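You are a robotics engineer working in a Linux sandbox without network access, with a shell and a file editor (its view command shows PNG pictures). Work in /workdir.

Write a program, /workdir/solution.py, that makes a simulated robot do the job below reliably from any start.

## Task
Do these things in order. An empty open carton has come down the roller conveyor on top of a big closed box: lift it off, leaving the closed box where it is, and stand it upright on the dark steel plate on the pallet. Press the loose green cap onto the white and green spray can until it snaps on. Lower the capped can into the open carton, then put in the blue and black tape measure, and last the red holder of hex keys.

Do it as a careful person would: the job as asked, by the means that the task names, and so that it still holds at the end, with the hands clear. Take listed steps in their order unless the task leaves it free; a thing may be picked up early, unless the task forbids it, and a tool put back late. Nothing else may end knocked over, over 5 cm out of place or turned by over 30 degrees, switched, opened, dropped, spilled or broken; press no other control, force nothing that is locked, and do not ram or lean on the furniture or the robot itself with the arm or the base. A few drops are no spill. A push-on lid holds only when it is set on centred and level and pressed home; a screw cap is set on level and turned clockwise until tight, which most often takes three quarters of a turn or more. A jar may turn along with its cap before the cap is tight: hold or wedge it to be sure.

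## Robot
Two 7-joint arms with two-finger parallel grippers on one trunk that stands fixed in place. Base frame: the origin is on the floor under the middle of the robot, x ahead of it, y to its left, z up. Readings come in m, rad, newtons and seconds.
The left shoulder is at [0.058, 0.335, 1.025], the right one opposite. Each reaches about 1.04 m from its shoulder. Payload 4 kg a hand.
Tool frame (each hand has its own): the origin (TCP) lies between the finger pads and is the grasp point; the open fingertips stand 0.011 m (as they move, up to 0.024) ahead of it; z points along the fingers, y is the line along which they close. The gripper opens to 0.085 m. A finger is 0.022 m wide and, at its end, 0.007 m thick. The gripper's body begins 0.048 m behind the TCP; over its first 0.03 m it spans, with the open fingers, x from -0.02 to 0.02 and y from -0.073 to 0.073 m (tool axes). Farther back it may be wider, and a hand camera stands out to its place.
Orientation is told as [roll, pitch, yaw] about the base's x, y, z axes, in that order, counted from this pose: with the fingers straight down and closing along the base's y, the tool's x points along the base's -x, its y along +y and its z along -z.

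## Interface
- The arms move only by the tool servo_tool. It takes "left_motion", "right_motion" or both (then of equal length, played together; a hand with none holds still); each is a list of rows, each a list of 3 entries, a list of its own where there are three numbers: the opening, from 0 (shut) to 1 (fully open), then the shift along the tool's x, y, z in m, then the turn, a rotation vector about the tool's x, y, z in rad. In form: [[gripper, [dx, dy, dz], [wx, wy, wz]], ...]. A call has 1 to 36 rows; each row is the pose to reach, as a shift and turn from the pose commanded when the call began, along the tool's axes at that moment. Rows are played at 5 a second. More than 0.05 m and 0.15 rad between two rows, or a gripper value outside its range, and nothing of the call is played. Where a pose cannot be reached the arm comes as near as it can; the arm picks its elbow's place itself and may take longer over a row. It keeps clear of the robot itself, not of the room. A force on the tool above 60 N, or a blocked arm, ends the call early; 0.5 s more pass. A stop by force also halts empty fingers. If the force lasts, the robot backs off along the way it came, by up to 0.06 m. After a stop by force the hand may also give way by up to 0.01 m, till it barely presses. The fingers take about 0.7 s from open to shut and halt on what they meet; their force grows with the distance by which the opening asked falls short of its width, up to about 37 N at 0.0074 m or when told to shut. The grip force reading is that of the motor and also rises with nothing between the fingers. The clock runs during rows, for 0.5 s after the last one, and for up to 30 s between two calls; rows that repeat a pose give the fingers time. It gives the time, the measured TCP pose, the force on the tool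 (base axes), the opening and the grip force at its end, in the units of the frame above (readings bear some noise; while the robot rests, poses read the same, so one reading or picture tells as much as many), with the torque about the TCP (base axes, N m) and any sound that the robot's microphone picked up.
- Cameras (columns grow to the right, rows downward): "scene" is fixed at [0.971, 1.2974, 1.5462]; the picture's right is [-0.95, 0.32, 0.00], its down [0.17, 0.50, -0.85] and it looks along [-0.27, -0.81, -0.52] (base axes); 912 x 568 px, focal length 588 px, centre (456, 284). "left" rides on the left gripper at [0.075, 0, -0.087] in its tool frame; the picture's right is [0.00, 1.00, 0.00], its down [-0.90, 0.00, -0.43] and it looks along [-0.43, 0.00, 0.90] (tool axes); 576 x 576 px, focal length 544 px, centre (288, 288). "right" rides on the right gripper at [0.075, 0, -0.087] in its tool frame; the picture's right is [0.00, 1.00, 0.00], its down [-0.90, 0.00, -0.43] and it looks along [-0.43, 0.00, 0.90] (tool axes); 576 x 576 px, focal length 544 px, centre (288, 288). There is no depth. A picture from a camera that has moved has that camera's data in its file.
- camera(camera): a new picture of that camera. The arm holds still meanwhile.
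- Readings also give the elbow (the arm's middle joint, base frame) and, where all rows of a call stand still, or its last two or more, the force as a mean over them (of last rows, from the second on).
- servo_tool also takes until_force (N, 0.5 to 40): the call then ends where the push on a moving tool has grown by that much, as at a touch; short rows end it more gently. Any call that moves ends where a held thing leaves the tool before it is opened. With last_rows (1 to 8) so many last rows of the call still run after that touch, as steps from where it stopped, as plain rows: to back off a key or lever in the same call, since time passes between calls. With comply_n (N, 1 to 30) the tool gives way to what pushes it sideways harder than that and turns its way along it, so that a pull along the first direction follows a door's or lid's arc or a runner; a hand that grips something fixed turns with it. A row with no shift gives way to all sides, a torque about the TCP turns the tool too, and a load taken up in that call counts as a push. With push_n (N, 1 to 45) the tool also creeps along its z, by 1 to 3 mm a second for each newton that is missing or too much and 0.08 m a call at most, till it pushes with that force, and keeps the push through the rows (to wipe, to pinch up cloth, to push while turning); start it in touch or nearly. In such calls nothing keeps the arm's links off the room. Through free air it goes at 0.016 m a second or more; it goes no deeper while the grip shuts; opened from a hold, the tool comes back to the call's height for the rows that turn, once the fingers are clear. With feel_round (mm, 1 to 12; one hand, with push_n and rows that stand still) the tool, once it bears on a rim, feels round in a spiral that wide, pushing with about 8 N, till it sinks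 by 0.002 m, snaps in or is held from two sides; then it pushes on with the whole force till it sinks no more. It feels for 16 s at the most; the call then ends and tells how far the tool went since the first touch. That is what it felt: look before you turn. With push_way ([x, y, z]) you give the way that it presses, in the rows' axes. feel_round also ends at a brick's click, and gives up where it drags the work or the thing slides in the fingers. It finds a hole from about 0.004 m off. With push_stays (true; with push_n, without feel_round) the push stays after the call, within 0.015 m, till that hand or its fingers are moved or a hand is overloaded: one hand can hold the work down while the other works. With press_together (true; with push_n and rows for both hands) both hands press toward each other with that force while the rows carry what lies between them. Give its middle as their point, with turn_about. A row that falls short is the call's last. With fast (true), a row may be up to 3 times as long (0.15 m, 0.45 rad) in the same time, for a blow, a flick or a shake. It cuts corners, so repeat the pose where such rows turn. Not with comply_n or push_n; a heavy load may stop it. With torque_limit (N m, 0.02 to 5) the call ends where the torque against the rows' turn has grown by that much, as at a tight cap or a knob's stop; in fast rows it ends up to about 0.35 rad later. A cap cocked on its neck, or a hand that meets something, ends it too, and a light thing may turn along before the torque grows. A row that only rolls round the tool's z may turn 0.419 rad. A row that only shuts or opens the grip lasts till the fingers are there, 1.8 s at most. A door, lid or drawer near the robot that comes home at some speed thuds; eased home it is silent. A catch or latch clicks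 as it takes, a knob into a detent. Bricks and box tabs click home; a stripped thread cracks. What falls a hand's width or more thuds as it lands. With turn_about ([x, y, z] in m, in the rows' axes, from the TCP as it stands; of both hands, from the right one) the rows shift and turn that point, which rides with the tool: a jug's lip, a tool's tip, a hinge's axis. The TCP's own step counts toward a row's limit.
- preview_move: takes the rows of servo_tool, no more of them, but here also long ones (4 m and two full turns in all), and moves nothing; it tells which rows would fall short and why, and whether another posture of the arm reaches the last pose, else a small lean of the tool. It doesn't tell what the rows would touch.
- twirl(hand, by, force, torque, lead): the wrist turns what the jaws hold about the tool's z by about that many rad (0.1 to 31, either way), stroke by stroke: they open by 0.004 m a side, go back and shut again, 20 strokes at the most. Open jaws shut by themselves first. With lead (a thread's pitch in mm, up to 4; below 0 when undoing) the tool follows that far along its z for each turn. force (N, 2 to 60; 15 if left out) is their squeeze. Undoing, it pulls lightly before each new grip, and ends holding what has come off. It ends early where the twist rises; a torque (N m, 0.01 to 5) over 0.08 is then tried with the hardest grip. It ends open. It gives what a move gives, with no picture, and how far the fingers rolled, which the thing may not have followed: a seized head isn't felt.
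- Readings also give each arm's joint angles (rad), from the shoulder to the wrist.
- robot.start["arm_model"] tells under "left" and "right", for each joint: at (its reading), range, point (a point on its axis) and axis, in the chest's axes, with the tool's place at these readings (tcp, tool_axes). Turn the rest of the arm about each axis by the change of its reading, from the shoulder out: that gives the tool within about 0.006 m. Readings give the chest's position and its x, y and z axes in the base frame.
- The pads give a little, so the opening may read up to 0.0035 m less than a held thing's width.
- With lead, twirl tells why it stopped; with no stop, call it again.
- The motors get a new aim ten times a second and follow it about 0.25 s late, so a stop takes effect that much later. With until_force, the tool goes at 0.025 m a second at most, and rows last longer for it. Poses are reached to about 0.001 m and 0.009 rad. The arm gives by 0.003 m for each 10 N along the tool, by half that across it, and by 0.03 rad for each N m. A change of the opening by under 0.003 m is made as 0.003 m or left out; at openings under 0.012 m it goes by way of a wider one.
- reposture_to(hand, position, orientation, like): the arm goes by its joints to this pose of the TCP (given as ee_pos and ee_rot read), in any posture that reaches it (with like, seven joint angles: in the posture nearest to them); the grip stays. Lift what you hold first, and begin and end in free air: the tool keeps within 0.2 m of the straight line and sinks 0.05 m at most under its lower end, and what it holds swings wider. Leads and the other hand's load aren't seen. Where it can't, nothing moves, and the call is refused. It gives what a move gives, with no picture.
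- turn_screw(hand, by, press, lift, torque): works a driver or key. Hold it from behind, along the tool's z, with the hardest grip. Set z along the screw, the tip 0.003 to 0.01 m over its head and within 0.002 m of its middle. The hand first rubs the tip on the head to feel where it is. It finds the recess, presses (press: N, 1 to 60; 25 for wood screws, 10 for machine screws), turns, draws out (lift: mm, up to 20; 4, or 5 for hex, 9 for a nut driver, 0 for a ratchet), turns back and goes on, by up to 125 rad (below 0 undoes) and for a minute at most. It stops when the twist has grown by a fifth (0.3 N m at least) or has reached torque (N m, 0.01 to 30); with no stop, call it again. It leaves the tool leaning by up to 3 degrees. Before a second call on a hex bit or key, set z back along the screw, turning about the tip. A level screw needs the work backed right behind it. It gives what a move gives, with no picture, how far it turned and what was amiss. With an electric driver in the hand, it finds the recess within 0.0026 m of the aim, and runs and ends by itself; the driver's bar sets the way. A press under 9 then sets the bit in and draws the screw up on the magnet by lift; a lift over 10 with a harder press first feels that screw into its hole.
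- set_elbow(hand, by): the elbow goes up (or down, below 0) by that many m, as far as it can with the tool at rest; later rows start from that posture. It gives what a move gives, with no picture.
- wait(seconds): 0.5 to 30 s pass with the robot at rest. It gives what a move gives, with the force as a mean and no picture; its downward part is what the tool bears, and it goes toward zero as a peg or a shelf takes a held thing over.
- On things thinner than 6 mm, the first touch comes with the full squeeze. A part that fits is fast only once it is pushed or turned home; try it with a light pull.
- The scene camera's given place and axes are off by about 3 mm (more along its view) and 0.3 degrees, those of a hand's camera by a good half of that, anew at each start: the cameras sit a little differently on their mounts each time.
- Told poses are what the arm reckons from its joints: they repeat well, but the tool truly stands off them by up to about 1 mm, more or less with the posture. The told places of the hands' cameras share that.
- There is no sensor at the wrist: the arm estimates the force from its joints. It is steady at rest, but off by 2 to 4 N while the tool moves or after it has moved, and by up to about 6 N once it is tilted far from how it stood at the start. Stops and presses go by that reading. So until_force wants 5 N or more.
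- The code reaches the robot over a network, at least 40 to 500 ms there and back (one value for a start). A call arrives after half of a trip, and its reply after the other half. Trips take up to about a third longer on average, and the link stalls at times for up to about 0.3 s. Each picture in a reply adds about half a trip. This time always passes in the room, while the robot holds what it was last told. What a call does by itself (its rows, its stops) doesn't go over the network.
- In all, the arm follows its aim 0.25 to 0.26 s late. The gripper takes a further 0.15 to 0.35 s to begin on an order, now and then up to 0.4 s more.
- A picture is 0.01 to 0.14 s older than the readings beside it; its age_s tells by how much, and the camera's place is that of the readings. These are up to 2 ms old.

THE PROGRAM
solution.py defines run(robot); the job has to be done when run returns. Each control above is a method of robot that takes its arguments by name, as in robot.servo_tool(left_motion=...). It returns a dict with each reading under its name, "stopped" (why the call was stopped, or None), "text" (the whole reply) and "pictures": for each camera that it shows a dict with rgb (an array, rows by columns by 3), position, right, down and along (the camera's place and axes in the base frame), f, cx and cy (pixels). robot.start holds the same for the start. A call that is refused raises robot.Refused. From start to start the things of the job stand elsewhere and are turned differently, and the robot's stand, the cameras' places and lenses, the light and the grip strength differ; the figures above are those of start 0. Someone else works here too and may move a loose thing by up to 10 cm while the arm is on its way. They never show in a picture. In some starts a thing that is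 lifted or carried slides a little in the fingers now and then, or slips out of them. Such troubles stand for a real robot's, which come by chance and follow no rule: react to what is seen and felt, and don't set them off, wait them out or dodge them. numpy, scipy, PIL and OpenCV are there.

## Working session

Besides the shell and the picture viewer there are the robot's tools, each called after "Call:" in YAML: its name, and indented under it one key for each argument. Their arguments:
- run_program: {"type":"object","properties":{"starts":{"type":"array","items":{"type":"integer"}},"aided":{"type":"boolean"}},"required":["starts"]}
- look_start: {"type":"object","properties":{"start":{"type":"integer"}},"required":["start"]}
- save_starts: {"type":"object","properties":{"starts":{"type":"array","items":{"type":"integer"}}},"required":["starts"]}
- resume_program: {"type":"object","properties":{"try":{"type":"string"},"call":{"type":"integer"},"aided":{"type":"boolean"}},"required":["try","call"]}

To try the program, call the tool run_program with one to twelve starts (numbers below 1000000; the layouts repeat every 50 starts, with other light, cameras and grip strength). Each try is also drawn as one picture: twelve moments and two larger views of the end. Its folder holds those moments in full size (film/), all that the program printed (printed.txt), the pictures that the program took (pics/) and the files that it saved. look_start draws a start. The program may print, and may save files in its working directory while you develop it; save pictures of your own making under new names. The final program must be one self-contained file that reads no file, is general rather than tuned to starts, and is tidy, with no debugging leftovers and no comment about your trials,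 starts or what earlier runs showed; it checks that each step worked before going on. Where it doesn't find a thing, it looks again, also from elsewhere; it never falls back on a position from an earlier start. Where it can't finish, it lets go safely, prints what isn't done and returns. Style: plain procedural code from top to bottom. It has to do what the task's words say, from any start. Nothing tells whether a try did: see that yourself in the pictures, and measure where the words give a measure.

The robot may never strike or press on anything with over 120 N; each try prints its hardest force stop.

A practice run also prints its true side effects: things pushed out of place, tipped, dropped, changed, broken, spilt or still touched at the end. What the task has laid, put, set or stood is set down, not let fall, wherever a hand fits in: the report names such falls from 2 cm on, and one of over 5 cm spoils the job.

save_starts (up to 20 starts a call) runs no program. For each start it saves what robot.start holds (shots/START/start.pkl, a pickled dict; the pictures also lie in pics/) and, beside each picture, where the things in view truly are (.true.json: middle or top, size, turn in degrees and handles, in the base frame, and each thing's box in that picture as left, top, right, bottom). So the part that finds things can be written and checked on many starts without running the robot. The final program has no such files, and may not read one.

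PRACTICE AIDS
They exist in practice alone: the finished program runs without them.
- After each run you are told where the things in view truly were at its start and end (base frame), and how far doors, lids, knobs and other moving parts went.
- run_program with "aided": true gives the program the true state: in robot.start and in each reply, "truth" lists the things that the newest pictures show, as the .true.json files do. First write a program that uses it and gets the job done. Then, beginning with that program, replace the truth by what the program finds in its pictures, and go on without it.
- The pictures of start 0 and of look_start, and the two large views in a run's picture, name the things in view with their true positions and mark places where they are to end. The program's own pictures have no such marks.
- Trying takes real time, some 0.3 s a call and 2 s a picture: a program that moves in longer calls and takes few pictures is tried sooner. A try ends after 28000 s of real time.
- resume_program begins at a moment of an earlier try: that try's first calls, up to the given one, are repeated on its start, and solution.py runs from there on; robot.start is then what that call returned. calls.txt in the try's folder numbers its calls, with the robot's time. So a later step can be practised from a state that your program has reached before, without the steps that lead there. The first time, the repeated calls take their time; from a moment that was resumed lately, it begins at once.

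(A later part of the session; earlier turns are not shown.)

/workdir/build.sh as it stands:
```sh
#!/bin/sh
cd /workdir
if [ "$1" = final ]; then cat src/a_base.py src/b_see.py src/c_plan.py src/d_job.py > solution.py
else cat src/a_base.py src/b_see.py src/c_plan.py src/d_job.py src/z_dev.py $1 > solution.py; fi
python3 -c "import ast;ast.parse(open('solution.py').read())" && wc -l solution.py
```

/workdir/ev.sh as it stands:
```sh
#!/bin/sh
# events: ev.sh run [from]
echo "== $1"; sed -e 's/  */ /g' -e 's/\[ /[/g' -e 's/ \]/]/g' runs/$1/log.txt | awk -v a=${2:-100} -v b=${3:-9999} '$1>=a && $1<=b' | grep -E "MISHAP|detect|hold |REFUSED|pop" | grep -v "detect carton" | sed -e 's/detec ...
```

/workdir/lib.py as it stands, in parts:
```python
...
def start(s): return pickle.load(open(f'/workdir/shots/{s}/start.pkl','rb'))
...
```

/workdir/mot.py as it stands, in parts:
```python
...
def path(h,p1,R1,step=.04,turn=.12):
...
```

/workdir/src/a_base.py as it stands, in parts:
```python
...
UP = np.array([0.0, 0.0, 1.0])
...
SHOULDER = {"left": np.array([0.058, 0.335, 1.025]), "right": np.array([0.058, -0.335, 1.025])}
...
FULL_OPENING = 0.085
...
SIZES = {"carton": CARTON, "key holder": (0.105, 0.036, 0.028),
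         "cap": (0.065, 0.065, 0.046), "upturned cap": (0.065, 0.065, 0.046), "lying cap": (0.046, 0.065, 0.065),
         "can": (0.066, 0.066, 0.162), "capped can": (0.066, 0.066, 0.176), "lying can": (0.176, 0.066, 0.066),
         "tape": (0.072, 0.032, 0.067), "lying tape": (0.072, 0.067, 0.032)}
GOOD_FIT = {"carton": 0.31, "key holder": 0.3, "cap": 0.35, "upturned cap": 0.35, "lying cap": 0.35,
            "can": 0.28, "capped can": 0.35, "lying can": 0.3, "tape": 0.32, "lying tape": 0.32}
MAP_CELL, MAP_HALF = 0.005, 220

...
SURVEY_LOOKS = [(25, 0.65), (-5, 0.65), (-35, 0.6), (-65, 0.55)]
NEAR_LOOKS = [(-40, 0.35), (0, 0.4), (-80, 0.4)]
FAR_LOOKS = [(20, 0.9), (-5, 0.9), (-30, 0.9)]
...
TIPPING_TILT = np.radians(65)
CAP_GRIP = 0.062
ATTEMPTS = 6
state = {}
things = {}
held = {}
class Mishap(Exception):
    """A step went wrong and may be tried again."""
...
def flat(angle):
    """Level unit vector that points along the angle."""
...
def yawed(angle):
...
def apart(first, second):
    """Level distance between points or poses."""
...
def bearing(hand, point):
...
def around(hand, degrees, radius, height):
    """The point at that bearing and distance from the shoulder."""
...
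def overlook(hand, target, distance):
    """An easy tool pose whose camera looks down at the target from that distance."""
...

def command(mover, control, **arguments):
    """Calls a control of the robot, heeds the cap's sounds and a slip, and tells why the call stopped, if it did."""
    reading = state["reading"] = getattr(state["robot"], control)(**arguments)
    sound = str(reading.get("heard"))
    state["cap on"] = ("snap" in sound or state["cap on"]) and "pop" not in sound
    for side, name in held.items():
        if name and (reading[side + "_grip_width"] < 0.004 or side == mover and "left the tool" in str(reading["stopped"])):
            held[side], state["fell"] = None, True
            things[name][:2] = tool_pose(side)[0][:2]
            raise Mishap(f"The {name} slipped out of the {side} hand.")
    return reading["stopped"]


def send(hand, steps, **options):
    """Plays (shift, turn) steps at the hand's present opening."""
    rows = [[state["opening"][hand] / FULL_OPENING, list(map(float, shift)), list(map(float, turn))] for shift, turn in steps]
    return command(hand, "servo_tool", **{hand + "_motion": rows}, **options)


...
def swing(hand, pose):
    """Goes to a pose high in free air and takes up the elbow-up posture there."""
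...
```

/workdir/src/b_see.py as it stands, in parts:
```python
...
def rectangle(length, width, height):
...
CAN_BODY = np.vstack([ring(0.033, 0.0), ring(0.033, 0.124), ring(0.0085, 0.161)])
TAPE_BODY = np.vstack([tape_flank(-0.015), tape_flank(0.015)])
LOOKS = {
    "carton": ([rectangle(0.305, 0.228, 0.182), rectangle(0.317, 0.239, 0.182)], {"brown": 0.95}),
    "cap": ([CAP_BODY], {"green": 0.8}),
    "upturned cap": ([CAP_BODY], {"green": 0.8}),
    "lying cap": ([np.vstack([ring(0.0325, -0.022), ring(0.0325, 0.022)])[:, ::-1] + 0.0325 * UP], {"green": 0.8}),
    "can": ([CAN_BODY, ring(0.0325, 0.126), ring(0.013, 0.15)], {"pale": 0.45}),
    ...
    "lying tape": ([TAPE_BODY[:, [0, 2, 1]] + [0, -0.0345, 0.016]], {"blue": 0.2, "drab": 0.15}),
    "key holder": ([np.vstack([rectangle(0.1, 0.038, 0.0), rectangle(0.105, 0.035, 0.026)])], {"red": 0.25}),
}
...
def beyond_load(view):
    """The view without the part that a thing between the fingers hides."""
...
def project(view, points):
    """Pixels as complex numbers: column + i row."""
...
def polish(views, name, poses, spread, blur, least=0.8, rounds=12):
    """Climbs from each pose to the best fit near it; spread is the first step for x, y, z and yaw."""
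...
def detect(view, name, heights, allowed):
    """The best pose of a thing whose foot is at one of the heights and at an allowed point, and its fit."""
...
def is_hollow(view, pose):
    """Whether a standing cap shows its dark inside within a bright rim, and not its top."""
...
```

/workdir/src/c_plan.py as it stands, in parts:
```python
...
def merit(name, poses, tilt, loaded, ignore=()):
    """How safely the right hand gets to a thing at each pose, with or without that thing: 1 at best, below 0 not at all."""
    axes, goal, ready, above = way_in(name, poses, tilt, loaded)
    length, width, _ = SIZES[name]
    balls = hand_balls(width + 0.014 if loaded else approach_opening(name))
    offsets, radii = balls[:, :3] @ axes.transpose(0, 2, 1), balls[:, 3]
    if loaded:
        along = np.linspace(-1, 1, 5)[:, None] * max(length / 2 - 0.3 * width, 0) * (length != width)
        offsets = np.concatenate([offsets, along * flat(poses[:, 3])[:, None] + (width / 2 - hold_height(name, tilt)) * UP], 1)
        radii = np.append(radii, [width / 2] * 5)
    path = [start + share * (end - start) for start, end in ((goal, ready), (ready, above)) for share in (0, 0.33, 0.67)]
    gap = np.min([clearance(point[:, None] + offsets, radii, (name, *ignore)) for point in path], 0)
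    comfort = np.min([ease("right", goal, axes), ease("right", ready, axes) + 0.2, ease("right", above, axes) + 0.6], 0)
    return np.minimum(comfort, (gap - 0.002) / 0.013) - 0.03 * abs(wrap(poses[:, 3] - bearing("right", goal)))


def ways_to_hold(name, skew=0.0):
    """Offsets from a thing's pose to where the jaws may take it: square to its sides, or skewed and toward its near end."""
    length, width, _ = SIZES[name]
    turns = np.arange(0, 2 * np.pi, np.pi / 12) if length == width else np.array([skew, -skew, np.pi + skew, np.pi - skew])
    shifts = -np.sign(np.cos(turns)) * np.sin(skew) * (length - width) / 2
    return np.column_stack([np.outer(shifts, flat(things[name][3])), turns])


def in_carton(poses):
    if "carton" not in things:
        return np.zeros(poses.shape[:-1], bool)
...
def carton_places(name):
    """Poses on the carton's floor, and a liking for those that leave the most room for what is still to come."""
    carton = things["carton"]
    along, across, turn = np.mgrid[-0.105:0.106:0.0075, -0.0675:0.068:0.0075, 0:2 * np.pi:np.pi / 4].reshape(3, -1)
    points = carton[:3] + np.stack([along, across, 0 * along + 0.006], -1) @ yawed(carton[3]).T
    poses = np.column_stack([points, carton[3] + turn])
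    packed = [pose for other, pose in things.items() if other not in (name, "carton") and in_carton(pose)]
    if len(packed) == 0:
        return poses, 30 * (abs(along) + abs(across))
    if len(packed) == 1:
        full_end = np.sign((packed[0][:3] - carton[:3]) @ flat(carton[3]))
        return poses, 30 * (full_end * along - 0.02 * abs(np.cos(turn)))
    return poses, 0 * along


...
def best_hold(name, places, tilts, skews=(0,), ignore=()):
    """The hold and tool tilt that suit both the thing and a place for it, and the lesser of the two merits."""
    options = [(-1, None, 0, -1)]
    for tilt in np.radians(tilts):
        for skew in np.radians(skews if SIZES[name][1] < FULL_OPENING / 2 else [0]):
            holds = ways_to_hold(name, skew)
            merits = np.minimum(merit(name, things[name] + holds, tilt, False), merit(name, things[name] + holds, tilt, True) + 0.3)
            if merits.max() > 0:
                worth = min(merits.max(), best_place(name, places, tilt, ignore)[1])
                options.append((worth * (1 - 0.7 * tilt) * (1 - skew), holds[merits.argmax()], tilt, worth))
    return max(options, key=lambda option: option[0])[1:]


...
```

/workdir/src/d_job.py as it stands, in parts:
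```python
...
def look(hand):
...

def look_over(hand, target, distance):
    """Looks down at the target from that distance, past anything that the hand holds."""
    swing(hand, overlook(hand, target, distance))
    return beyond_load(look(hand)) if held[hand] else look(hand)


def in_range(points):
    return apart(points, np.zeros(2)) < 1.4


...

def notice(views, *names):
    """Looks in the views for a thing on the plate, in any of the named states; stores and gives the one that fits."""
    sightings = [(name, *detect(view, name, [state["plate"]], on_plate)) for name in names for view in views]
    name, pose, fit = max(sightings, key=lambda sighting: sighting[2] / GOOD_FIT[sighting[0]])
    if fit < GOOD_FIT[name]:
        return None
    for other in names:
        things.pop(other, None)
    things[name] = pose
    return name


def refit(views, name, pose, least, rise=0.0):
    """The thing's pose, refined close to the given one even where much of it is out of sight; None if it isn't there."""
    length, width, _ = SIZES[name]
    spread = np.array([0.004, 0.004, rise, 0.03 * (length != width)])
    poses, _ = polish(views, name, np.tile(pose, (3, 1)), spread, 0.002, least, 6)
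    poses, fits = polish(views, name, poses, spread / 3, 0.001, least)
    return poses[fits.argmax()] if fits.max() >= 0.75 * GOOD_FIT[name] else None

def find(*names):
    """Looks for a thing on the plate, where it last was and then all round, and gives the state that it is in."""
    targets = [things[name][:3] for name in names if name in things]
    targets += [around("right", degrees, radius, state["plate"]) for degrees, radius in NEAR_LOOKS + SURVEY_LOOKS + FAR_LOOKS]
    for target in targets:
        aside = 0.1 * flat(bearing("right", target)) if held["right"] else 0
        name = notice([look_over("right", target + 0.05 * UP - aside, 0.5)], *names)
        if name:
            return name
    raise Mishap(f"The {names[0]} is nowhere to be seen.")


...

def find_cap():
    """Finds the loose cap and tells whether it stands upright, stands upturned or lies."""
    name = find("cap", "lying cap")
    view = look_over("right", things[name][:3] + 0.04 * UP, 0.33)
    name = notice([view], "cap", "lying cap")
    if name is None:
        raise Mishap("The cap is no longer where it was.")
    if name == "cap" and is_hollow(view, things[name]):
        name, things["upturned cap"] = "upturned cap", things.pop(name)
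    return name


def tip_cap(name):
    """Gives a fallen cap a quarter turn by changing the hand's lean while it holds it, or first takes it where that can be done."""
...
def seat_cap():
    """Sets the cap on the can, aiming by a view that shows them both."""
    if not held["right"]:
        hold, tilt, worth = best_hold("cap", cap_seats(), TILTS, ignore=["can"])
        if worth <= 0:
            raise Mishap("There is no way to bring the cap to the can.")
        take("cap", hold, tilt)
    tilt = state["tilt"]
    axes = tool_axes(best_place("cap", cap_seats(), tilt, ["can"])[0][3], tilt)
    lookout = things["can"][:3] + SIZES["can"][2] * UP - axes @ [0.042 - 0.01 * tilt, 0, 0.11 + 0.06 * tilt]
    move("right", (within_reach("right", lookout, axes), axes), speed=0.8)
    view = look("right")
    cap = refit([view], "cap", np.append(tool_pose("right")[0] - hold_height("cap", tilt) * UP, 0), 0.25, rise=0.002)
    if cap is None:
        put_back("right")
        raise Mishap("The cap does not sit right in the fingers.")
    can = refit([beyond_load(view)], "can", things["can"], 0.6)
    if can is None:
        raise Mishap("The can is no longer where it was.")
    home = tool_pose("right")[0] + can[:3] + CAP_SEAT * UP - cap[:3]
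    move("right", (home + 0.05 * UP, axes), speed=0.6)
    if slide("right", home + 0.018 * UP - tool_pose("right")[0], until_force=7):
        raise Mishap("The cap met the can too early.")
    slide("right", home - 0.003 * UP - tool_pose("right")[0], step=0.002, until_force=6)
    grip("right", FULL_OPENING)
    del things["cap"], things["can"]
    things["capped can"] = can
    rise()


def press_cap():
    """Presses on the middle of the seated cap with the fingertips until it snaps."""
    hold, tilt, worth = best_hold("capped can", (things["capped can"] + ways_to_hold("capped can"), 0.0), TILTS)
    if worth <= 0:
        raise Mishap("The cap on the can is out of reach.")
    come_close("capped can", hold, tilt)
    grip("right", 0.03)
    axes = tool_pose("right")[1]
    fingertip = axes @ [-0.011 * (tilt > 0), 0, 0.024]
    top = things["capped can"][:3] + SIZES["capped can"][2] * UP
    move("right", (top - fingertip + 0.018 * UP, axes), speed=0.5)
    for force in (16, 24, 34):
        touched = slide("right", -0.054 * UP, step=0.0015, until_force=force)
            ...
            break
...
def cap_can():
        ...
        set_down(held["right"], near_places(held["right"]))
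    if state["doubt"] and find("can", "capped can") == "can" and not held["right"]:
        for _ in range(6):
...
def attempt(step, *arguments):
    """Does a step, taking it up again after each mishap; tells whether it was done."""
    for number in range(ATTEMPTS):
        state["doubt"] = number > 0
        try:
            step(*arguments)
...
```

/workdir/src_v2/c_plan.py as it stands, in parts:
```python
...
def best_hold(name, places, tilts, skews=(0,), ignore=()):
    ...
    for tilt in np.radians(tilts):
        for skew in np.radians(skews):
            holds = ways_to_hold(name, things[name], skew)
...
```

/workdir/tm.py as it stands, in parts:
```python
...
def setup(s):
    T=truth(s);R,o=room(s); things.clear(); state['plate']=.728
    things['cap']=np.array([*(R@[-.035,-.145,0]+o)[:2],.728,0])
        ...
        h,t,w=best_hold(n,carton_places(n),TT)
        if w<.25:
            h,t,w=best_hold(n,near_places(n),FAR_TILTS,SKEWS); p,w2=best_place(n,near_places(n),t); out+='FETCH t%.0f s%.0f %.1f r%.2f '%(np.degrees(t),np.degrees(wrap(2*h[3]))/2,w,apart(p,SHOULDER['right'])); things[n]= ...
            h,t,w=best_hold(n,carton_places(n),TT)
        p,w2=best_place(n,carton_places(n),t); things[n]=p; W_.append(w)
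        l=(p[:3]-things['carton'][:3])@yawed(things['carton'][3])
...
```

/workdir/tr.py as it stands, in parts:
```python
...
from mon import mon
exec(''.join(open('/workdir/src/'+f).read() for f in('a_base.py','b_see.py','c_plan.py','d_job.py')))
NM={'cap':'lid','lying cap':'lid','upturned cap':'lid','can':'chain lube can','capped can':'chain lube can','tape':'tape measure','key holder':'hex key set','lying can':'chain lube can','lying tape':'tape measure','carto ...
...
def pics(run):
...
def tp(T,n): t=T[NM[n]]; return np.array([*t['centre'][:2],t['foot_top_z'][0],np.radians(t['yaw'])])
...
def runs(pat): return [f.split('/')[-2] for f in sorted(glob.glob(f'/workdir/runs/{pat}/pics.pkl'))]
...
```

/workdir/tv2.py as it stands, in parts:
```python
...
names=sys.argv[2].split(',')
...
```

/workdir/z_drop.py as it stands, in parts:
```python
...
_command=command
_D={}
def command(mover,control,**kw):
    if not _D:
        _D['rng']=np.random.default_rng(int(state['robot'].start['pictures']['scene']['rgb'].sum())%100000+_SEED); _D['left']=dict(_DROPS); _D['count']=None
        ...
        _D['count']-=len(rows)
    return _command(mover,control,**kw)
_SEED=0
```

View /workdir/v/m.png

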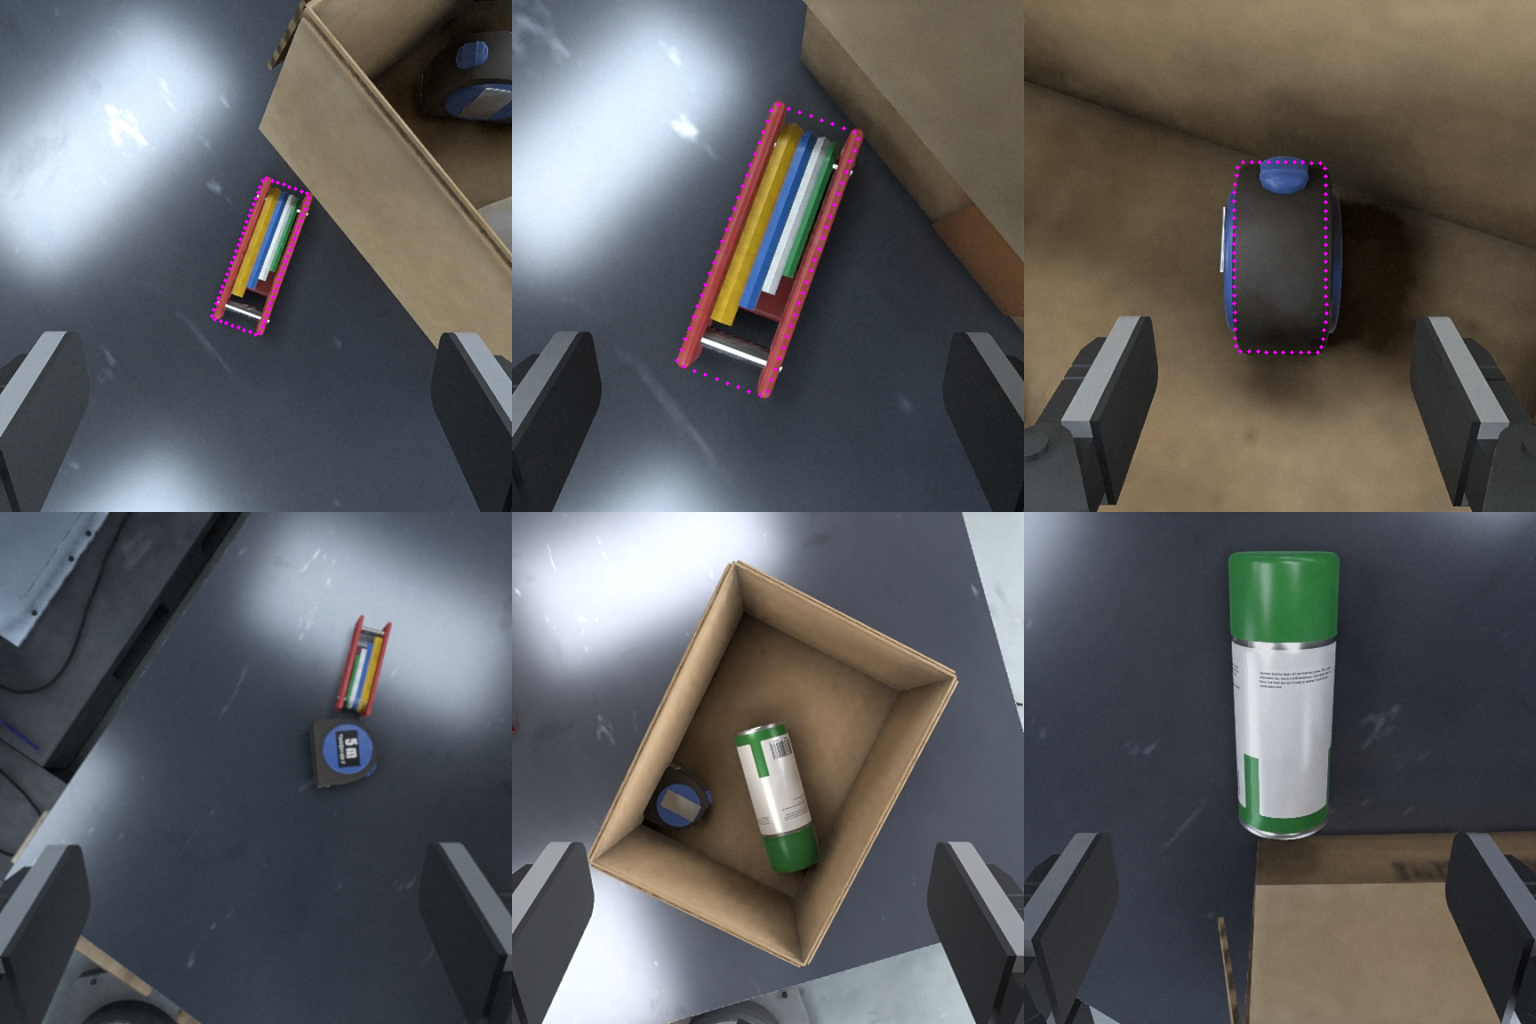

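```bash
cd /workdir && cat > ed.py <<'E'
A,B,C,D,Z=['/workdir/src/'+x+'.py' for x in('a_base','b_see','c_plan','d_job','z_dev')]
def sub(f,a,b,n=1):
    s=open(f).read(); assert s.count(a)>=1,(f,a)
    if n: assert s.count(a)==n,(f,a,s.count(a))
    open(f,'w').write(s.replace(a,b))
def func(f,name,new):
    import re
    s=open(f).read(); a=s.index('\ndef %s('%name)+1; m=re.search(r'\n\n\n(?=\S)',s[a:]); b=a+m.start()+1 if m else len(s)
    open(f,'w').write(s[:a]+new.lstrip('\n')+s[b:] if new else s[:a]+s[b+2:])
E
python3 - <<'E'
import sys; sys.path.insert(0,'/workdir')
from ed import *
sub(A,'CAP_GRIP = 0.062','CAP_GRIP = 0.059')
sub(A,'MAP_CELL, MAP_HALF','CAP_STATES = ("cap", "upturned cap", "lying cap")\nMAP_CELL, MAP_HALF')
sub(A,'def command(mover, control,','def command(control,')
sub(A,'''        if name and (reading[side + "_grip_width"] < 0.004 or side == mover and "left the tool" in str(reading["stopped"])):''','''        if name and (reading[side + "_grip_width"] < 0.004 or reading[side + "_finger_force"] < 3):''')
sub(A,'command(hand, ','command(',3)
func(C,'ways_to_hold','''
def ways_to_hold(name, skew=0.0):
    """Offsets from a thing's pose to where the jaws may take it: square to its sides, or skewed and toward its near end."""
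    length, width, _ = SIZES[name]
    if abs(length - width) < 0.01:
        return np.outer(np.arange(0, 2 * np.pi, np.pi / 12 if length == width else np.pi / 2), [0, 0, 0, 1])
    turn = skew if width < FULL_OPENING / 2 else skew / 6
    shift = np.sin(skew) * max(length - width, 0) / 2 * flat(things[name][3])
    return np.array([[*-shift, turn], [*-shift, -turn], [*shift, np.pi + turn], [*shift, np.pi - turn]])
''')
sub(C,'np.radians(skews if SIZES[name][1] < FULL_OPENING / 2 else [0])','np.radians(skews)')
sub(C,'(gap - 0.002) / 0.013)','(gap - 0.002 + 0.0015 * state["retries"]) / 0.013)')
sub(C,'''        full_end = np.sign((packed[0][:3] - carton[:3]) @ flat(carton[3]))
        return poses, 30 * (full_end * along - 0.02 * abs(np.cos(turn)))
''','''        merits = merit("key holder", poses, 0.0, True, [name])
        offsets = poses[merits > merits.max() - 0.5, :3] - points[:, None]
        lengthwise = np.clip(np.sum(offsets * flat(poses[:, 3:]), -1, keepdims=True), -0.02, 0.02)
        return poses, 70 * np.minimum(np.linalg.norm(offsets - lengthwise * flat(poses[:, 3:]), axis=-1).max(1), 0.09)
''')
sub(D,'state["doubt"] = number > 0\n        try','try')
sub(D,'for number in range(ATTEMPTS):','for state["retries"] in range(ATTEMPTS):')
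sub(D,'state["doubt"]','state["retries"]',0)
func(D,'notice','''
def notice(views, *names):
    """Looks in the views for a thing on the plate, in any of the named states; stores and gives the one that fits."""
    sightings = [(name, view, *detect(view, name, [state["plate"]], on_plate)) for name in names for view in views]
    name, view, pose, fit = max(sightings, key=lambda sighting: sighting[3] / GOOD_FIT[sighting[0]])
    if fit < GOOD_FIT[name]:
        return None
    if name in ("cap", "upturned cap"):
        name = "upturned cap" if is_hollow(view, pose) else "cap"
    forget(*names)
    things[name] = pose
    return name


def forget(*names):
    for name in names:
        things.pop(name, None)
''')
func(D,'find','''
def find(*names):
    """Looks for a thing where it last was and then all over the plate, checks from close by, and gives its state."""
    targets = [things[name][:3] for name in names if name in things]
    targets += [around("right", degrees, radius, state["plate"]) for degrees, radius in NEAR_LOOKS + SURVEY_LOOKS + FAR_LOOKS]
    for target in targets:
        name = notice([look_over("right", target + 0.05 * UP, 0.5)], *names)
        if name and notice([look_over("right", things[name][:3] + SIZES[name][2] * UP, 0.35)], *names):
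            return next(name for name in names if name in things)
    raise Mishap(f"The {names[0]} is nowhere to be seen.")
''')
func(D,'look_over','''
def look_over(hand, target, distance):
    """Looks down at the target from that distance, past anything that the hand holds."""
    if not held[hand]:
        swing(hand, overlook(hand, target, distance))
        return look(hand)
    swing(hand, overlook(hand, target - 0.2 * distance * flat(bearing(hand, target)), distance))
    return beyond_load(look(hand))
''')
func(D,'find_cap','')
sub(D,'''    if state["retries"] and find("can", "capped can") == "can" and not held["right"]:
        for _ in range(6):
            name = find_cap()
            if name == "cap":
                break
            tip_cap(name)
        else:
            raise Mishap("The cap does not stand upright.")
''','''    if state["retries"] and find("can", "capped can") == "capped can":
        forget(*CAP_STATES)
    elif state["retries"] and not held["right"]:
        for _ in range(6):
            name = find(*CAP_STATES)
            if name == "cap":
                break
            tip_cap(name)
        else:
            raise Mishap("The cap does not stand upright.")
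''')
sub(D,'    del things["cap"], things["can"]\n','    forget("cap", "can")\n')
sub('/workdir/z_drop.py','def command(mover,control,**kw):\n','def command(control,**kw):\n    mover="left" if "left_motion" in kw else "right"\n')
sub('/workdir/z_drop.py','_command(mover,control','_command(control')
sub('/workdir/tm.py',"state['plate']=.728","state['plate']=.728; state['retries']=0")
sub('/workdir/tm.py',"        if w<.25:","        if w<=0 or w<.25 and apart(things[n],SHOULDER['right'])>.68:")
sub('/workdir/tm.py',"W_.append(0)","W_.append(w)")
E
python3 tm.py; cat tv2.py
```

```text
 4 r0.70 h -77|cap t 8 1.0|cap t15 0.9 ( -7 -6)|tap t30 1.0 (  8  5)|key t30 0.4 ( -2  5)|
34 r0.72 h -71|cap t30 0.9|cap t30 0.9 ( -7 -6)|tap t30 1.0 (  8  4)|FETCH t60 s-44 0.5 r0.60 key t38 0.3 ( -2  5)|
43 r0.58 h  -7|cap t 0 1.0|cap t 0 0.8 ( -8  4)|tap t 0 1.0 (  4  4)|key t30 0.4 (  9 -5)|
5.388850688934326
from tr import *
import multiprocessing as mp
cv2.setNumThreads(1)
names=sys.argv[2].split(',')
def job(run):
    out=[]
    for n,h,p,T,w in pics(run):
        if p['position'][2]<1.15 or w<.055: continue
        v=None
        for k in names:
            if (h=='left')!=(k=='carton') or (k=='carton' and p['position'][2]<1.33): continue
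            if k in('can','cap') and n>30: continue
            v=v or view(p,w)
            H=CARTON_HEIGHTS if k=='carton' else [.728]
            t0=time.time(); pose,fit=detect(v,k,H,lambda f:apart(f,SHOULDER[h])<1.1); dt=time.time()-t0
            t=tp(T,k) if NM[k] in T else None
            vis=0 if t is None else lookup(v['clear'],silhouette(v,LOOKS[k][0][0],t[None])[0]).mean()
            err=9 if t is None or pose is None else np.linalg.norm(pose[:3]-t[:3])
            out.append((k,run,n,fit,err,vis,dt))
    return out
with mp.Pool() as P: R=sum(P.map(job,runs(sys.argv[1])),[])
for k in names:
    r=[x for x in R if x[0]==k]; tol=.02
    good=np.array([x[3] for x in r if x[4]<tol and x[5]>.8]); bad=sorted([(round(x[3],2),x[1][2:],x[2],round(x[4],3),round(x[5],1)) for x in r if x[4]>=tol])[::-1]
    miss=[(x[1][2:],x[2],round(x[3],2)) for x in r if x[5]>.95 and (x[4]>=tol or x[3]<GOOD_FIT[k])]
    print(k,len(r),'t%.1f'%np.mean([x[6] for x in r]),'good',len(good),np.round(np.percentile(good,[0,2,10,50]),2),'\n  false',*bad[:7],'\n  miss',len(miss),*miss[:8])
```

```bash
cd /workdir && cat > t9.py <<'E'
from tr import *
import multiprocessing as mp
cv2.setNumThreads(1)
box=LOOKS['key holder'][0][0]
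def plate(y,t=.005,L=.105,z0=.004,z1=.025): return np.vstack([rectangle(L,t,z0),rectangle(L,t,z1)])+[0,y,0]
OPT={'box':[box],'box+pl':[box,plate(.015),plate(-.015)],'box+pl2':[box,plate(.0145,.006,.102,.002,.027),plate(-.0145,.006,.102,.002,.027)],'box+pl3':[box,plate(.0155,.005,.104,.006,.027),plate(-.0155,.005,.104,.006,.027)]}
def job(r):
    out=[]; rng=np.random.default_rng(1)
    for n,h,p,T,w in pics(r):
        t=T.get('hex key set')
        if t and h=='right' and w>.06 and t['foot_top_z'][0]<.74:
            pose=tp(T,'key holder')
            if abs(project(p,pose[:3])-288-230j)<170 and np.linalg.norm(pose[:3]-p['position'])<.56:
                v=view(p,w); d=np.append(rng.normal(size=2)*.002,[0,0]); row=[]
                for k,o in OPT.items():
                    LOOKS['key holder']=(o,{'red':.25})
                    q,f=polish([v],'key holder',np.tile(pose+d,(3,1)),[.004,.004,0,.03],.002,.6,6); q,f=polish([v],'key holder',q,[.0013,.0013,0,.01],.001,.6)
                    row.append([f.max(),*((q[f.argmax(),:3]-pose[:3])@yawed(pose[3]))[:2]*1000])
                out.append(row)
    return out
with mp.Pool() as P: R=np.array(sum(P.map(job,runs('02[45]*')+runs('018*')),[]))
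R=R[R[:,0,0]>.25]; print(len(R))
for i,k in enumerate(OPT): print(k,'fit',np.percentile(R[:,i,0],[0,10,50]).round(2),'along',np.percentile(R[:,i,1],[0,10,50,90,100]).round(1),'across',np.percentile(abs(R[:,i,2]),[50,90,100]).round(1))
E
python3 t9.py
```

```text
89
box fit [0.34 0.41 0.49] along [-5.6 -2.9 -0.6  1.3  5.2] across [1.1 2.8 4.8]
box+pl fit [0.39 0.41 0.48] along [-5.6 -3.  -0.6  1.4  5.6] across [1.  2.7 4.7]
box+pl2 fit [0.3  0.38 0.43] along [-5.7 -2.6 -0.6  1.7  5.4] across [1.2 2.6 4.9]
box+pl3 fit [0.41 0.45 0.54] along [-5.3 -2.7 -0.7  0.9  3.3] across [1.1 2.7 4.8]
```

```bash
cd /workdir && python3 - <<'E'
from ed import *
sub(B,'''TAPE_BODY = np''','''HOLDER_SIDE = np.vstack([rectangle(0.104, 0.005, 0.006), rectangle(0.104, 0.005, 0.027)])
TAPE_BODY = np''')
sub(B,'''rectangle(0.105, 0.035, 0.026)])], {"red": 0.25}),''','''rectangle(0.105, 0.035, 0.026)]),
                    HOLDER_SIDE + [0, 0.0155, 0], HOLDER_SIDE - [0, 0.0155, 0]], {"red": 0.25}),''')
E
./build.sh z_drop.py
```

```text
1192 solution.py
```

Call:
run_program:
  starts: [18,2,34,24,25,26,29,30,31,33]
  aided: true

```text
start 18: the program ran to its end; ended at 447 s after 219 calls; force stops 0; side effects: tape measure was dropped, not set down; tape measure was let fall 20 cm into its place; picture: runs/026_start18/film.png
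truly, at the start (base frame, m): open cardboard box middle [0.922, 0.478, 0.93], turned -135.0 degrees; steel plate top [0.63, -0.912, 0.728], turned -135.0 degrees; chain lube can middle [0.431, -0.467, 0.809], turned -141.0 degrees; tape measure middle [0.541, -0.453, 0.761], turned 30.0 degrees; hex key set middle [0.743, -0.45, 0.742], turned -69.0 degrees; cardboard box middle [0.926, 0.477, 0.695], turned -135.0 degrees
truly, at the end (base frame, m): open cardboard box middle [0.289, -0.824, 0.818], turned 99.0 degrees; steel plate top [0.63, -0.912, 0.728], turned -135.0 degrees; chain lube can middle [0.262, -0.775, 0.767], turned -126.0 degrees; tape measure middle [0.246, -0.856, 0.767], turned 9.0 degrees; hex key set middle [0.342, -0.906, 0.748], turned 144.0 degrees; cardboard box middle [0.926, 0.477, 0.695], turned -135.0 degrees
FORCED DROP of the cap
FORCED DROP of the capped can
FORCED DROP of the tape
FORCED DROP of the key holder
The key holder slipped out of the right hand.
All done.

start 2: the program ran to its end; ended at 444 s after 226 calls; force stops 0; side effects: none; picture: runs/026_start2/film.png
truly, at the start (base frame, m): open cardboard box middle [0.922, 0.478, 0.93], turned -135.0 degrees; steel plate top [0.63, -0.912, 0.728], turned -135.0 degrees; chain lube can middle [0.506, -0.539, 0.809], turned -80.0 degrees; tape measure middle [0.851, -0.486, 0.761], turned -113.0 degrees; hex key set middle [0.734, -0.591, 0.742], turned -25.0 degrees; cardboard box middle [0.926, 0.477, 0.695], turned -135.0 degrees
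truly, at the end (base frame, m): open cardboard box middle [0.29, -0.825, 0.818], turned 89.0 degrees; steel plate top [0.63, -0.912, 0.728], turned -135.0 degrees; chain lube can middle [0.336, -0.744, 0.815], turned -90.0 degrees; tape measure middle [0.341, -0.875, 0.767], turned 134.0 degrees; hex key set middle [0.249, -0.872, 0.748], turned -135.0 degrees; cardboard box middle [0.926, 0.477, 0.695], turned -135.0 degrees; lid middle [0.336, -0.744, 0.887], turned 146.0 degrees
FORCED DROP of the cap
FORCED DROP of the capped can
FORCED DROP of the tape
The fingers met something on their way to the key holder.
FORCED DROP of the key holder
All done.

start 34: the program ran to its end; ended at 417 s after 216 calls; force stops 0; side effects: tape measure was dropped, not set down; tape measure was let fall 21 cm into its place; picture: runs/026_start34/film.png
truly, at the start (base frame, m): open cardboard box middle [0.364, 0.74, 0.93], turned -90.0 degrees; steel plate top [1.14, -0.45, 0.728], turned -90.0 degrees; chain lube can middle [0.86, -0.14, 0.809], turned 101.0 degrees; tape measure middle [0.81, -0.231, 0.761], turned 158.0 degrees; hex key set middle [0.958, -0.015, 0.742], turned -99.0 degrees; cardboard box middle [0.367, 0.742, 0.695], turned -90.0 degrees
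truly, at the end (base frame, m): open cardboard box middle [0.756, -0.518, 0.818], turned 89.0 degrees; steel plate top [1.14, -0.45, 0.728], turned -90.0 degrees; chain lube can middle [0.698, -0.449, 0.815], turned 79.0 degrees; tape measure middle [0.779, -0.538, 0.767], turned 179.0 degrees; hex key set middle [0.724, -0.583, 0.748], turned 179.0 degrees; cardboard box middle [0.367, 0.742, 0.695], turned -90.0 degrees; lid middle [0.698, -0.449, 0.887], turned -125.0 degrees
FORCED DROP of the cap
FORCED DROP of the capped can
FORCED DROP of the tape
FORCED DROP of the key holder
All done.

start 24: the program ran to its end; ended at 510 s after 239 calls; force stops 0; side effects: lube was dropped, not set down; picture: runs/026_start24/film.png
truly, at the start (base frame, m): open cardboard box middle [0.922, 0.478, 0.93], turned -135.0 degrees; steel plate top [0.629, -0.912, 0.728], turned -135.0 degrees; chain lube can middle [0.373, -0.505, 0.809], turned -7.0 degrees; tape measure middle [0.731, -0.521, 0.761], turned 50.0 degrees; hex key set middle [0.456, -0.624, 0.742], turned 45.0 degrees; cardboard box middle [0.926, 0.477, 0.695], turned -135.0 degrees
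truly, at the end (base frame, m): open cardboard box middle [0.288, -0.887, 0.818], turned 61.0 degrees; steel plate top [0.629, -0.912, 0.728], turned -135.0 degrees; chain lube can middle [0.273, -0.784, 0.815], turned -46.0 degrees; tape measure middle [0.238, -0.928, 0.767], turned -74.0 degrees; hex key set middle [0.306, -0.899, 0.748], turned -120.0 degrees; cardboard box middle [0.926, 0.477, 0.695], turned -135.0 degrees; lid middle [0.273, -0.784, 0.887], turned 149.0 degrees
FORCED DROP of the cap
FORCED DROP of the capped can
FORCED DROP of the tape
FORCED DROP of the key holder
All done.

start 25: the program ran to its end; ended at 491 s after 230 calls; force stops 0; side effects: tape measure was dropped, not set down; tape measure was let fall 22 cm into its place; picture: runs/026_start25/film.png
truly, at the start (base frame, m): open cardboard box middle [0.922, 0.478, 0.93], turned -135.0 degrees; steel plate top [0.63, -0.912, 0.728], turned -135.0 degrees; chain lube can middle [0.6, -0.462, 0.809], turned 38.0 degrees; tape measure middle [0.771, -0.487, 0.761], turned -54.0 degrees; hex key set middle [0.422, -0.431, 0.742], turned 93.0 degrees; cardboard box middle [0.926, 0.477, 0.695], turned -135.0 degrees
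truly, at the end (base frame, m): open cardboard box middle [0.29, -0.832, 0.818], turned 89.0 degrees; steel plate top [0.63, -0.912, 0.728], turned -135.0 degrees; chain lube can middle [0.266, -0.776, 0.767], turned -136.0 degrees; tape measure middle [0.464, -0.947, 0.744], turned 118.0 degrees; hex key set middle [0.431, -0.428, 0.742], turned 99.0 degrees; cardboard box middle [0.926, 0.477, 0.695], turned -135.0 degrees
FORCED DROP of the cap
FORCED DROP of the capped can
FORCED DROP of the tape
The lying tape is out of reach.
The lying tape is out of reach.
The lying tape is out of reach.
The lying tape is out of reach.
The lying tape is out of reach.
Not done: packing the tape measure, packing the hex keys

start 26: the program ran to its end; ended at 409 s after 190 calls; force stops 0; side effects: lube/cap on the floor; picture: runs/026_start26/film.png
truly, at the start (base frame, m): open cardboard box middle [0.264, 0.99, 0.93], turned -90.0 degrees; steel plate top [1.04, -0.2, 0.728], turned -90.0 degrees; chain lube can middle [0.549, -0.042, 0.809], turned 112.0 degrees; tape measure middle [0.739, 0.075, 0.761], turned 48.0 degrees; hex key set middle [0.64, -0.083, 0.742], turned 78.0 degrees; cardboard box middle [0.267, 0.992, 0.695], turned -90.0 degrees
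truly, at the end (base frame, m): open cardboard box middle [0.65, -0.458, 0.818], turned 89.0 degrees; steel plate top [1.04, -0.2, 0.728], turned -90.0 degrees; chain lube can middle [0.549, -0.042, 0.809], turned 112.0 degrees; tape measure middle [0.739, 0.075, 0.761], turned 48.0 degrees; hex key set middle [0.64, -0.083, 0.742], turned 78.0 degrees; cardboard box middle [0.267, 0.992, 0.695], turned -90.0 degrees
FORCED DROP of the cap
The cap is nowhere to be seen.
The cap is nowhere to be seen.
The cap is nowhere to be seen.
The cap is nowhere to be seen.
The cap is nowhere to be seen.
Not done: capping the can, packing the can, packing the tape measure, packing the hex keys

start 29: the program ran to its end; ended at 382 s after 183 calls; force stops 0; side effects: lube was dropped, not set down; picture: runs/026_start29/film.png
truly, at the start (base frame, m): open cardboard box middle [0.922, 0.478, 0.93], turned -135.0 degrees; steel plate top [0.63, -0.912, 0.728], turned -135.0 degrees; chain lube can middle [0.7, -0.351, 0.809], turned -163.0 degrees; tape measure middle [0.621, -0.423, 0.761], turned -88.0 degrees; hex key set middle [0.793, -0.556, 0.742], turned -22.0 degrees; cardboard box middle [0.926, 0.477, 0.695], turned -135.0 degrees
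truly, at the end (base frame, m): open cardboard box middle [0.283, -0.819, 0.818], turned 90.0 degrees; steel plate top [0.63, -0.912, 0.728], turned -135.0 degrees; chain lube can middle [0.316, -0.875, 0.767], turned -32.0 degrees; tape measure middle [0.26, -0.797, 0.767], turned -45.0 degrees; hex key set middle [0.324, -0.739, 0.748], turned -135.0 degrees; cardboard box middle [0.926, 0.477, 0.695], turned -135.0 degrees
FORCED DROP of the cap
FORCED DROP of the capped can
FORCED DROP of the tape
FORCED DROP of the key holder
All done.

start 30: the program ran to its end; ended at 368 s after 174 calls; force stops 0; side effects: tape measure was dropped, not set down; tape measure was let fall 20 cm into its place; picture: runs/026_start30/film.png
truly, at the start (base frame, m): open cardboard box middle [0.922, 0.478, 0.93], turned -135.0 degrees; steel plate top [0.63, -0.912, 0.728], turned -135.0 degrees; chain lube can middle [0.4, -0.507, 0.809], turned 139.0 degrees; tape measure middle [0.596, -0.474, 0.761], turned 4.0 degrees; hex key set middle [0.499, -0.638, 0.742], turned -109.0 degrees; cardboard box middle [0.926, 0.477, 0.695], turned -135.0 degrees
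truly, at the end (base frame, m): open cardboard box middle [0.287, -0.834, 0.818], turned 110.0 degrees; steel plate top [0.63, -0.912, 0.728], turned -135.0 degrees; chain lube can middle [0.237, -0.786, 0.767], turned 65.0 degrees; tape measure middle [0.389, -0.918, 0.767], turned -19.0 degrees; hex key set middle [0.376, -0.831, 0.748], turned -69.0 degrees; cardboard box middle [0.926, 0.477, 0.695], turned -135.0 degrees; lid middle [0.302, -0.816, 0.767], turned 65.0 degrees
FORCED DROP of the cap
FORCED DROP of the capped can
FORCED DROP of the tape
FORCED DROP of the key holder
All done.

start 31: the program ran to its end; ended at 683 s after 311 calls; force stops 0; side effects: none; picture: runs/026_start31/film.png
truly, at the start (base frame, m): open cardboard box middle [0.887, 0.443, 0.93], turned -135.0 degrees; steel plate top [0.594, -0.947, 0.728], turned -135.0 degrees; chain lube can middle [0.581, -0.445, 0.809], turned 81.0 degrees; tape measure middle [0.708, -0.515, 0.761], turned -165.0 degrees; hex key set middle [0.401, -0.445, 0.742], turned 114.0 degrees; cardboard box middle [0.89, 0.442, 0.695], turned -135.0 degrees
truly, at the end (base frame, m): open cardboard box middle [0.287, -0.817, 0.818], turned 89.0 degrees; steel plate top [0.594, -0.947, 0.728], turned -135.0 degrees; chain lube can middle [0.271, -0.761, 0.767], turned -136.0 degrees; tape measure middle [0.243, -0.882, 0.75], turned 134.0 degrees; hex key set middle [0.319, -0.884, 0.748], turned -136.0 degrees; cardboard box middle [0.89, 0.442, 0.695], turned -135.0 degrees
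FORCED DROP of the cap
FORCED DROP of the capped can
FORCED DROP of the tape
The fingers did not close well on the tape.
FORCED DROP of the key holder
The key holder did not come to rest where it should.
The key holder did not come to rest where it should.
The key holder did not come to rest where it should.
The key holder did not come to rest where it should.
All done.

start 33: the program ran to its end; ended at 505 s after 254 calls; force stops 0; side effects: none; picture: runs/026_start33/film.png
truly, at the start (base frame, m): open cardboard box middle [0.264, 0.99, 0.93], turned -90.0 degrees; steel plate top [1.04, -0.2, 0.728], turned -90.0 degrees; chain lube can middle [0.704, -0.087, 0.809], turned 88.0 degrees; tape measure middle [0.693, 0.054, 0.761], turned 16.0 degrees; hex key set middle [0.497, -0.067, 0.742], turned 24.0 degrees; cardboard box middle [0.267, 0.992, 0.695], turned -90.0 degrees
truly, at the end (base frame, m): open cardboard box middle [0.649, -0.449, 0.818], turned 89.0 degrees; steel plate top [1.04, -0.2, 0.728], turned -90.0 degrees; chain lube can middle [0.638, -0.398, 0.767], turned 44.0 degrees; tape measure middle [0.684, -0.526, 0.767], turned -45.0 degrees; hex key set middle [0.603, -0.511, 0.748], turned 45.0 degrees; cardboard box middle [0.267, 0.992, 0.695], turned -90.0 degrees
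The carton slipped out of the right hand.
FORCED DROP of the cap
The cap slipped out of the right hand.
FORCED DROP of the capped can
FORCED DROP of the tape
FORCED DROP of the key holder
The key holder slipped out of the right hand.
All done.
```

```bash
cd /workdir && ev() { ./ev.sh $1 $2 | grep -v " cap 0\| can 0.[01]\|tape 0.[012]" | sed -e 's/hold \(.*\) \[.*\] tilt/hold \1 t/' -e 's/ err \[[^]]*\]//' | tr '\n' ';' | sed -e 's/FORCED DROP of the/FD/g' -e 's/ yaw [-0-9]*//g' -e 's/worth //g' -e 's/key holder/keys/g'; echo; }; for s in 18 34 30 24 29 25 31 33; do ev 026_start$s 150; done
```

```text
== 026_start18; 173.5 hold capped can t 0 1.00; 186.1 hold capped can t 0 0.80; 201.7 !! FD capped can; 208.6 lying can 0.61 tilt 90; 212.5 lying can 0.58 tilt 90; 212.5 hold lying can t 0 0.85; 250.9 lying can 0.58 tilt 90; 250.9 hold tape t 0 0.80; 278.2 !! FD tape; 285.5 tape 0.43 tilt 1; 288.4 tape 0.40 tilt 1; 288.4 hold tape t 0 0.25; 329.6 tape 0.53 tilt 1; 329.6 hold keys t 30 0.49; 353.4 !! FD keys; 364.1 keys 0.44 tilt 90; 367.4 keys 0.38 tilt 90; 367.4 hold keys t 30 0.60; 389.7 !! The keys slipped out of the right hand.; 399.2 keys 0.46 tilt 0; 402.4 keys 0.46 tilt 0; 402.4 hold keys t 30 0.72; 446.6 keys 0.42 tilt 0;
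== 026_start34; 162.0 hold capped can t 45 1.00; 175.8 hold capped can t 30 0.90; 191.4 !! FD capped can; 197.0 capped can 0.57 tilt 0; 199.7 capped can 0.58 tilt 0; 199.7 hold capped can t 22 0.84; 236.6 capped can 0.63 tilt 0; 236.6 hold tape t 22 0.99; 261.5 !! FD tape; 265.3 tape 0.50 tilt 1; 267.8 tape 0.41 tilt 1; 267.8 hold tape t 22 0.10; 304.7 tape 0.46 tilt 1; 304.7 hold keys None tilt 0 -1.00; 304.7 hold keys t 60 0.43; 322.4 !! FD keys; 330.9 keys 0.44 tilt 0; 333.3 keys 0.43 tilt 0; 333.3 hold keys None tilt 0 -1.00; 333.3 hold keys t 68 0.70; 374.5 keys 0.46 tilt 0; 377.9 keys 0.49 tilt 0; 377.9 hold keys t 8 0.35; 417.0 keys 0.43 tilt 0;
== 026_start30; 156.6 hold cap t 0 0.73; 186.4 hold capped can t 0 1.00; 199.5 hold capped can t 0 0.79; 218.6 !! FD capped can; 229.5 lying can 0.22 tilt 90; 243.5 lying can 0.55 tilt 90; 247.1 lying can 0.61 tilt 90; 247.1 hold lying can t 0 0.47; 289.6 lying can 0.59 tilt 90; 289.6 hold tape t 30 0.98; 321.7 !! FD tape; 328.5 tape 0.41 tilt 1; 331.2 tape 0.36 tilt 1; 331.2 hold tape None tilt 0 -1.00; 331.2 hold keys t 0 0.95; 357.7 !! FD keys; 363.7 keys 0.49 tilt 0; 367.7 keys 0.41 tilt 0; 367.7 hold keys None tilt 0 -1.00;
== 026_start24; 152.3 hold lying cap t 65 0.57; 195.1 hold upturned cap t 65 0.98; 234.8 hold lying cap t 65 0.98; 275.0 hold cap t 0 1.00; 303.8 hold capped can t 0 1.00; 316.6 hold capped can t 0 0.80; 337.8 !! FD capped can; 342.0 capped can 0.58 tilt 0; 344.0 capped can 0.57 tilt 0; 344.0 hold capped can None tilt 0 -1.00; 344.0 hold tape t 15 0.97; 367.1 !! FD tape; 375.5 tape 0.46 tilt 1; 378.6 tape 0.49 tilt 1; 378.6 hold tape t 15 0.97; 422.8 tape 0.44 tilt 1; 422.8 hold keys t 0 0.96; 451.3 !! FD keys; 456.2 keys 0.42 tilt 180; 460.3 keys 0.39 tilt 180; 460.3 hold keys t 8 0.48; 509.8 keys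 0.42 tilt 180;
== 026_start29; 174.7 hold capped can t 8 1.00; 188.2 hold capped can t 0 0.80; 208.9 !! FD capped can; 212.9 lying can 0.55 tilt 90; 217.7 lying can 0.56 tilt 90; 217.7 hold lying can None tilt 0 -1.00; 217.7 hold tape t 0 0.96; 239.9 !! FD tape; 249.0 tape 0.53 tilt 1; 252.0 tape 0.52 tilt 1; 252.0 hold tape t 0 0.96; 295.6 tape 0.51 tilt 1; 295.6 hold keys t 30 0.29; 322.9 !! FD keys; 330.7 keys 0.43 tilt 0; 334.1 keys 0.48 tilt 0; 334.1 hold keys t 0 0.57; 381.2 keys 0.46 tilt 0;
== 026_start25; 150.9 hold lying cap t 65 0.12; 199.0 hold upturned cap t 65 0.98; 238.3 hold lying cap t 65 0.80; 279.4 hold cap t 0 1.00; 308.1 hold capped can t 0 1.00; 322.0 hold capped can t 0 0.80; 340.3 !! FD capped can; 346.7 lying can 0.59 tilt 90; 350.9 lying can 0.60 tilt 90; 350.9 hold lying can t 0 0.86; 394.9 lying can 0.61 tilt 90; 394.9 hold tape t 8 0.58; 424.7 !! FD tape; 431.0 lying tape 0.41 tilt 90; 435.4 lying tape 0.38 tilt 90; 435.4 hold lying tape None tilt 0 -1.00; 435.4 !! The lying tape is out of reach.; 443.5 lying tape 0.42 tilt 90; 446.9 lying tape 0.40 tilt 90; 446.9 hold lying tape None tilt 0 -1.00; 446.9 !! The lying tape is out of reach.; 455.1 lying tape 0.42 tilt 90; 458.7 lying tape 0.39 tilt 90; 458.7 hold lying tape None tilt 0 -1.00; 458.7 !! The lying tape is out of reach.; 466.7 lying tape 0.42 tilt 90; 470.4 lying tape 0.39 tilt 90; 470.4 hold lying tape None tilt 0 -1.00; 470.4 !! The lying tape is out of reach.; 478.8 lying tape 0.42 tilt 90; 482.5 lying tape 0.40 tilt 90; 482.5 hold lying tape None tilt 0 -1.00; 482.5 !! The lying tape is out of reach.;
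== 026_start31; 185.6 hold lying cap t 65 0.77; 226.5 hold upturned cap t 65 0.81; 267.0 hold lying cap t 65 0.98; 307.4 hold cap t 0 1.00; 336.5 hold capped can t 0 1.00; 351.0 hold capped can t 0 0.80; 370.3 !! FD capped can; 377.2 lying can 0.33 tilt 90; 380.2 lying can 0.59 tilt 90; 380.2 hold lying can t 0 0.86; 425.4 lying can 0.60 tilt 90; 425.4 hold tape t 0 0.69; 453.8 !! FD tape; 461.0 lying tape 0.46 tilt 90; 464.5 tape 0.42 tilt 90; 464.5 lying tape 0.41 tilt 90; 464.5 hold tape t 15 0.57; 482.5 !! The fingers did not close well on the tape.; 496.7 lying tape 0.44 tilt 90; 500.1 tape 0.40 tilt 90; 500.1 lying tape 0.42 tilt 90; 500.1 hold lying tape t 22 0.97; 544.8 tape 0.34 tilt 90; 544.8 lying tape 0.37 tilt 90; 544.8 hold keys t 15 0.03; 568.7 !! FD keys; 579.0 keys 0.43 tilt 0; 582.1 keys 0.40 tilt 0; 582.1 hold keys t 15 0.15; 616.5 !! The keys did not come to rest where it should.; 682.7 keys 0.49 tilt 0;
== 026_start33; 167.2 !! FD cap; 169.4 can 0.45 tilt 0; 171.7 can 0.50 tilt 0; 178.7 hold cap t 15 1.00; 195.6 !! The cap slipped out of the right hand.; 198.7 can 0.47 tilt 0; 198.7 capped can 0.23 tilt 0; 201.7 can 0.48 tilt 0; 208.3 hold cap t 8 1.00; 237.4 hold capped can t 22 1.00; 251.5 hold capped can t 8 0.86; 267.5 !! FD capped can; 273.5 lying can 0.48 tilt 90; 276.6 lying can 0.61 tilt 90; 276.6 hold lying can t 0 0.79; 319.8 lying can 0.60 tilt 90; 319.8 hold tape t 22 0.78; 345.1 !! FD tape; 350.3 tape 0.46 tilt 1; 353.4 tape 0.52 tilt 1; 353.4 hold tape t 22 0.89; 395.3 tape 0.49 tilt 1; 395.3 hold keys t 0 0.46; 422.2 !! FD keys; 429.1 keys 0.45 tilt 0; 432.9 keys 0.40 tilt 0; 432.9 hold keys t 0 0.58; 449.9 !! The keys slipped out of the right hand.; 459.0 keys 0.46 tilt 0; 462.8 keys 0.39 tilt 0; 462.8 hold keys t 0 0.64; 505.0 keys 0.43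 tilt 0;
```

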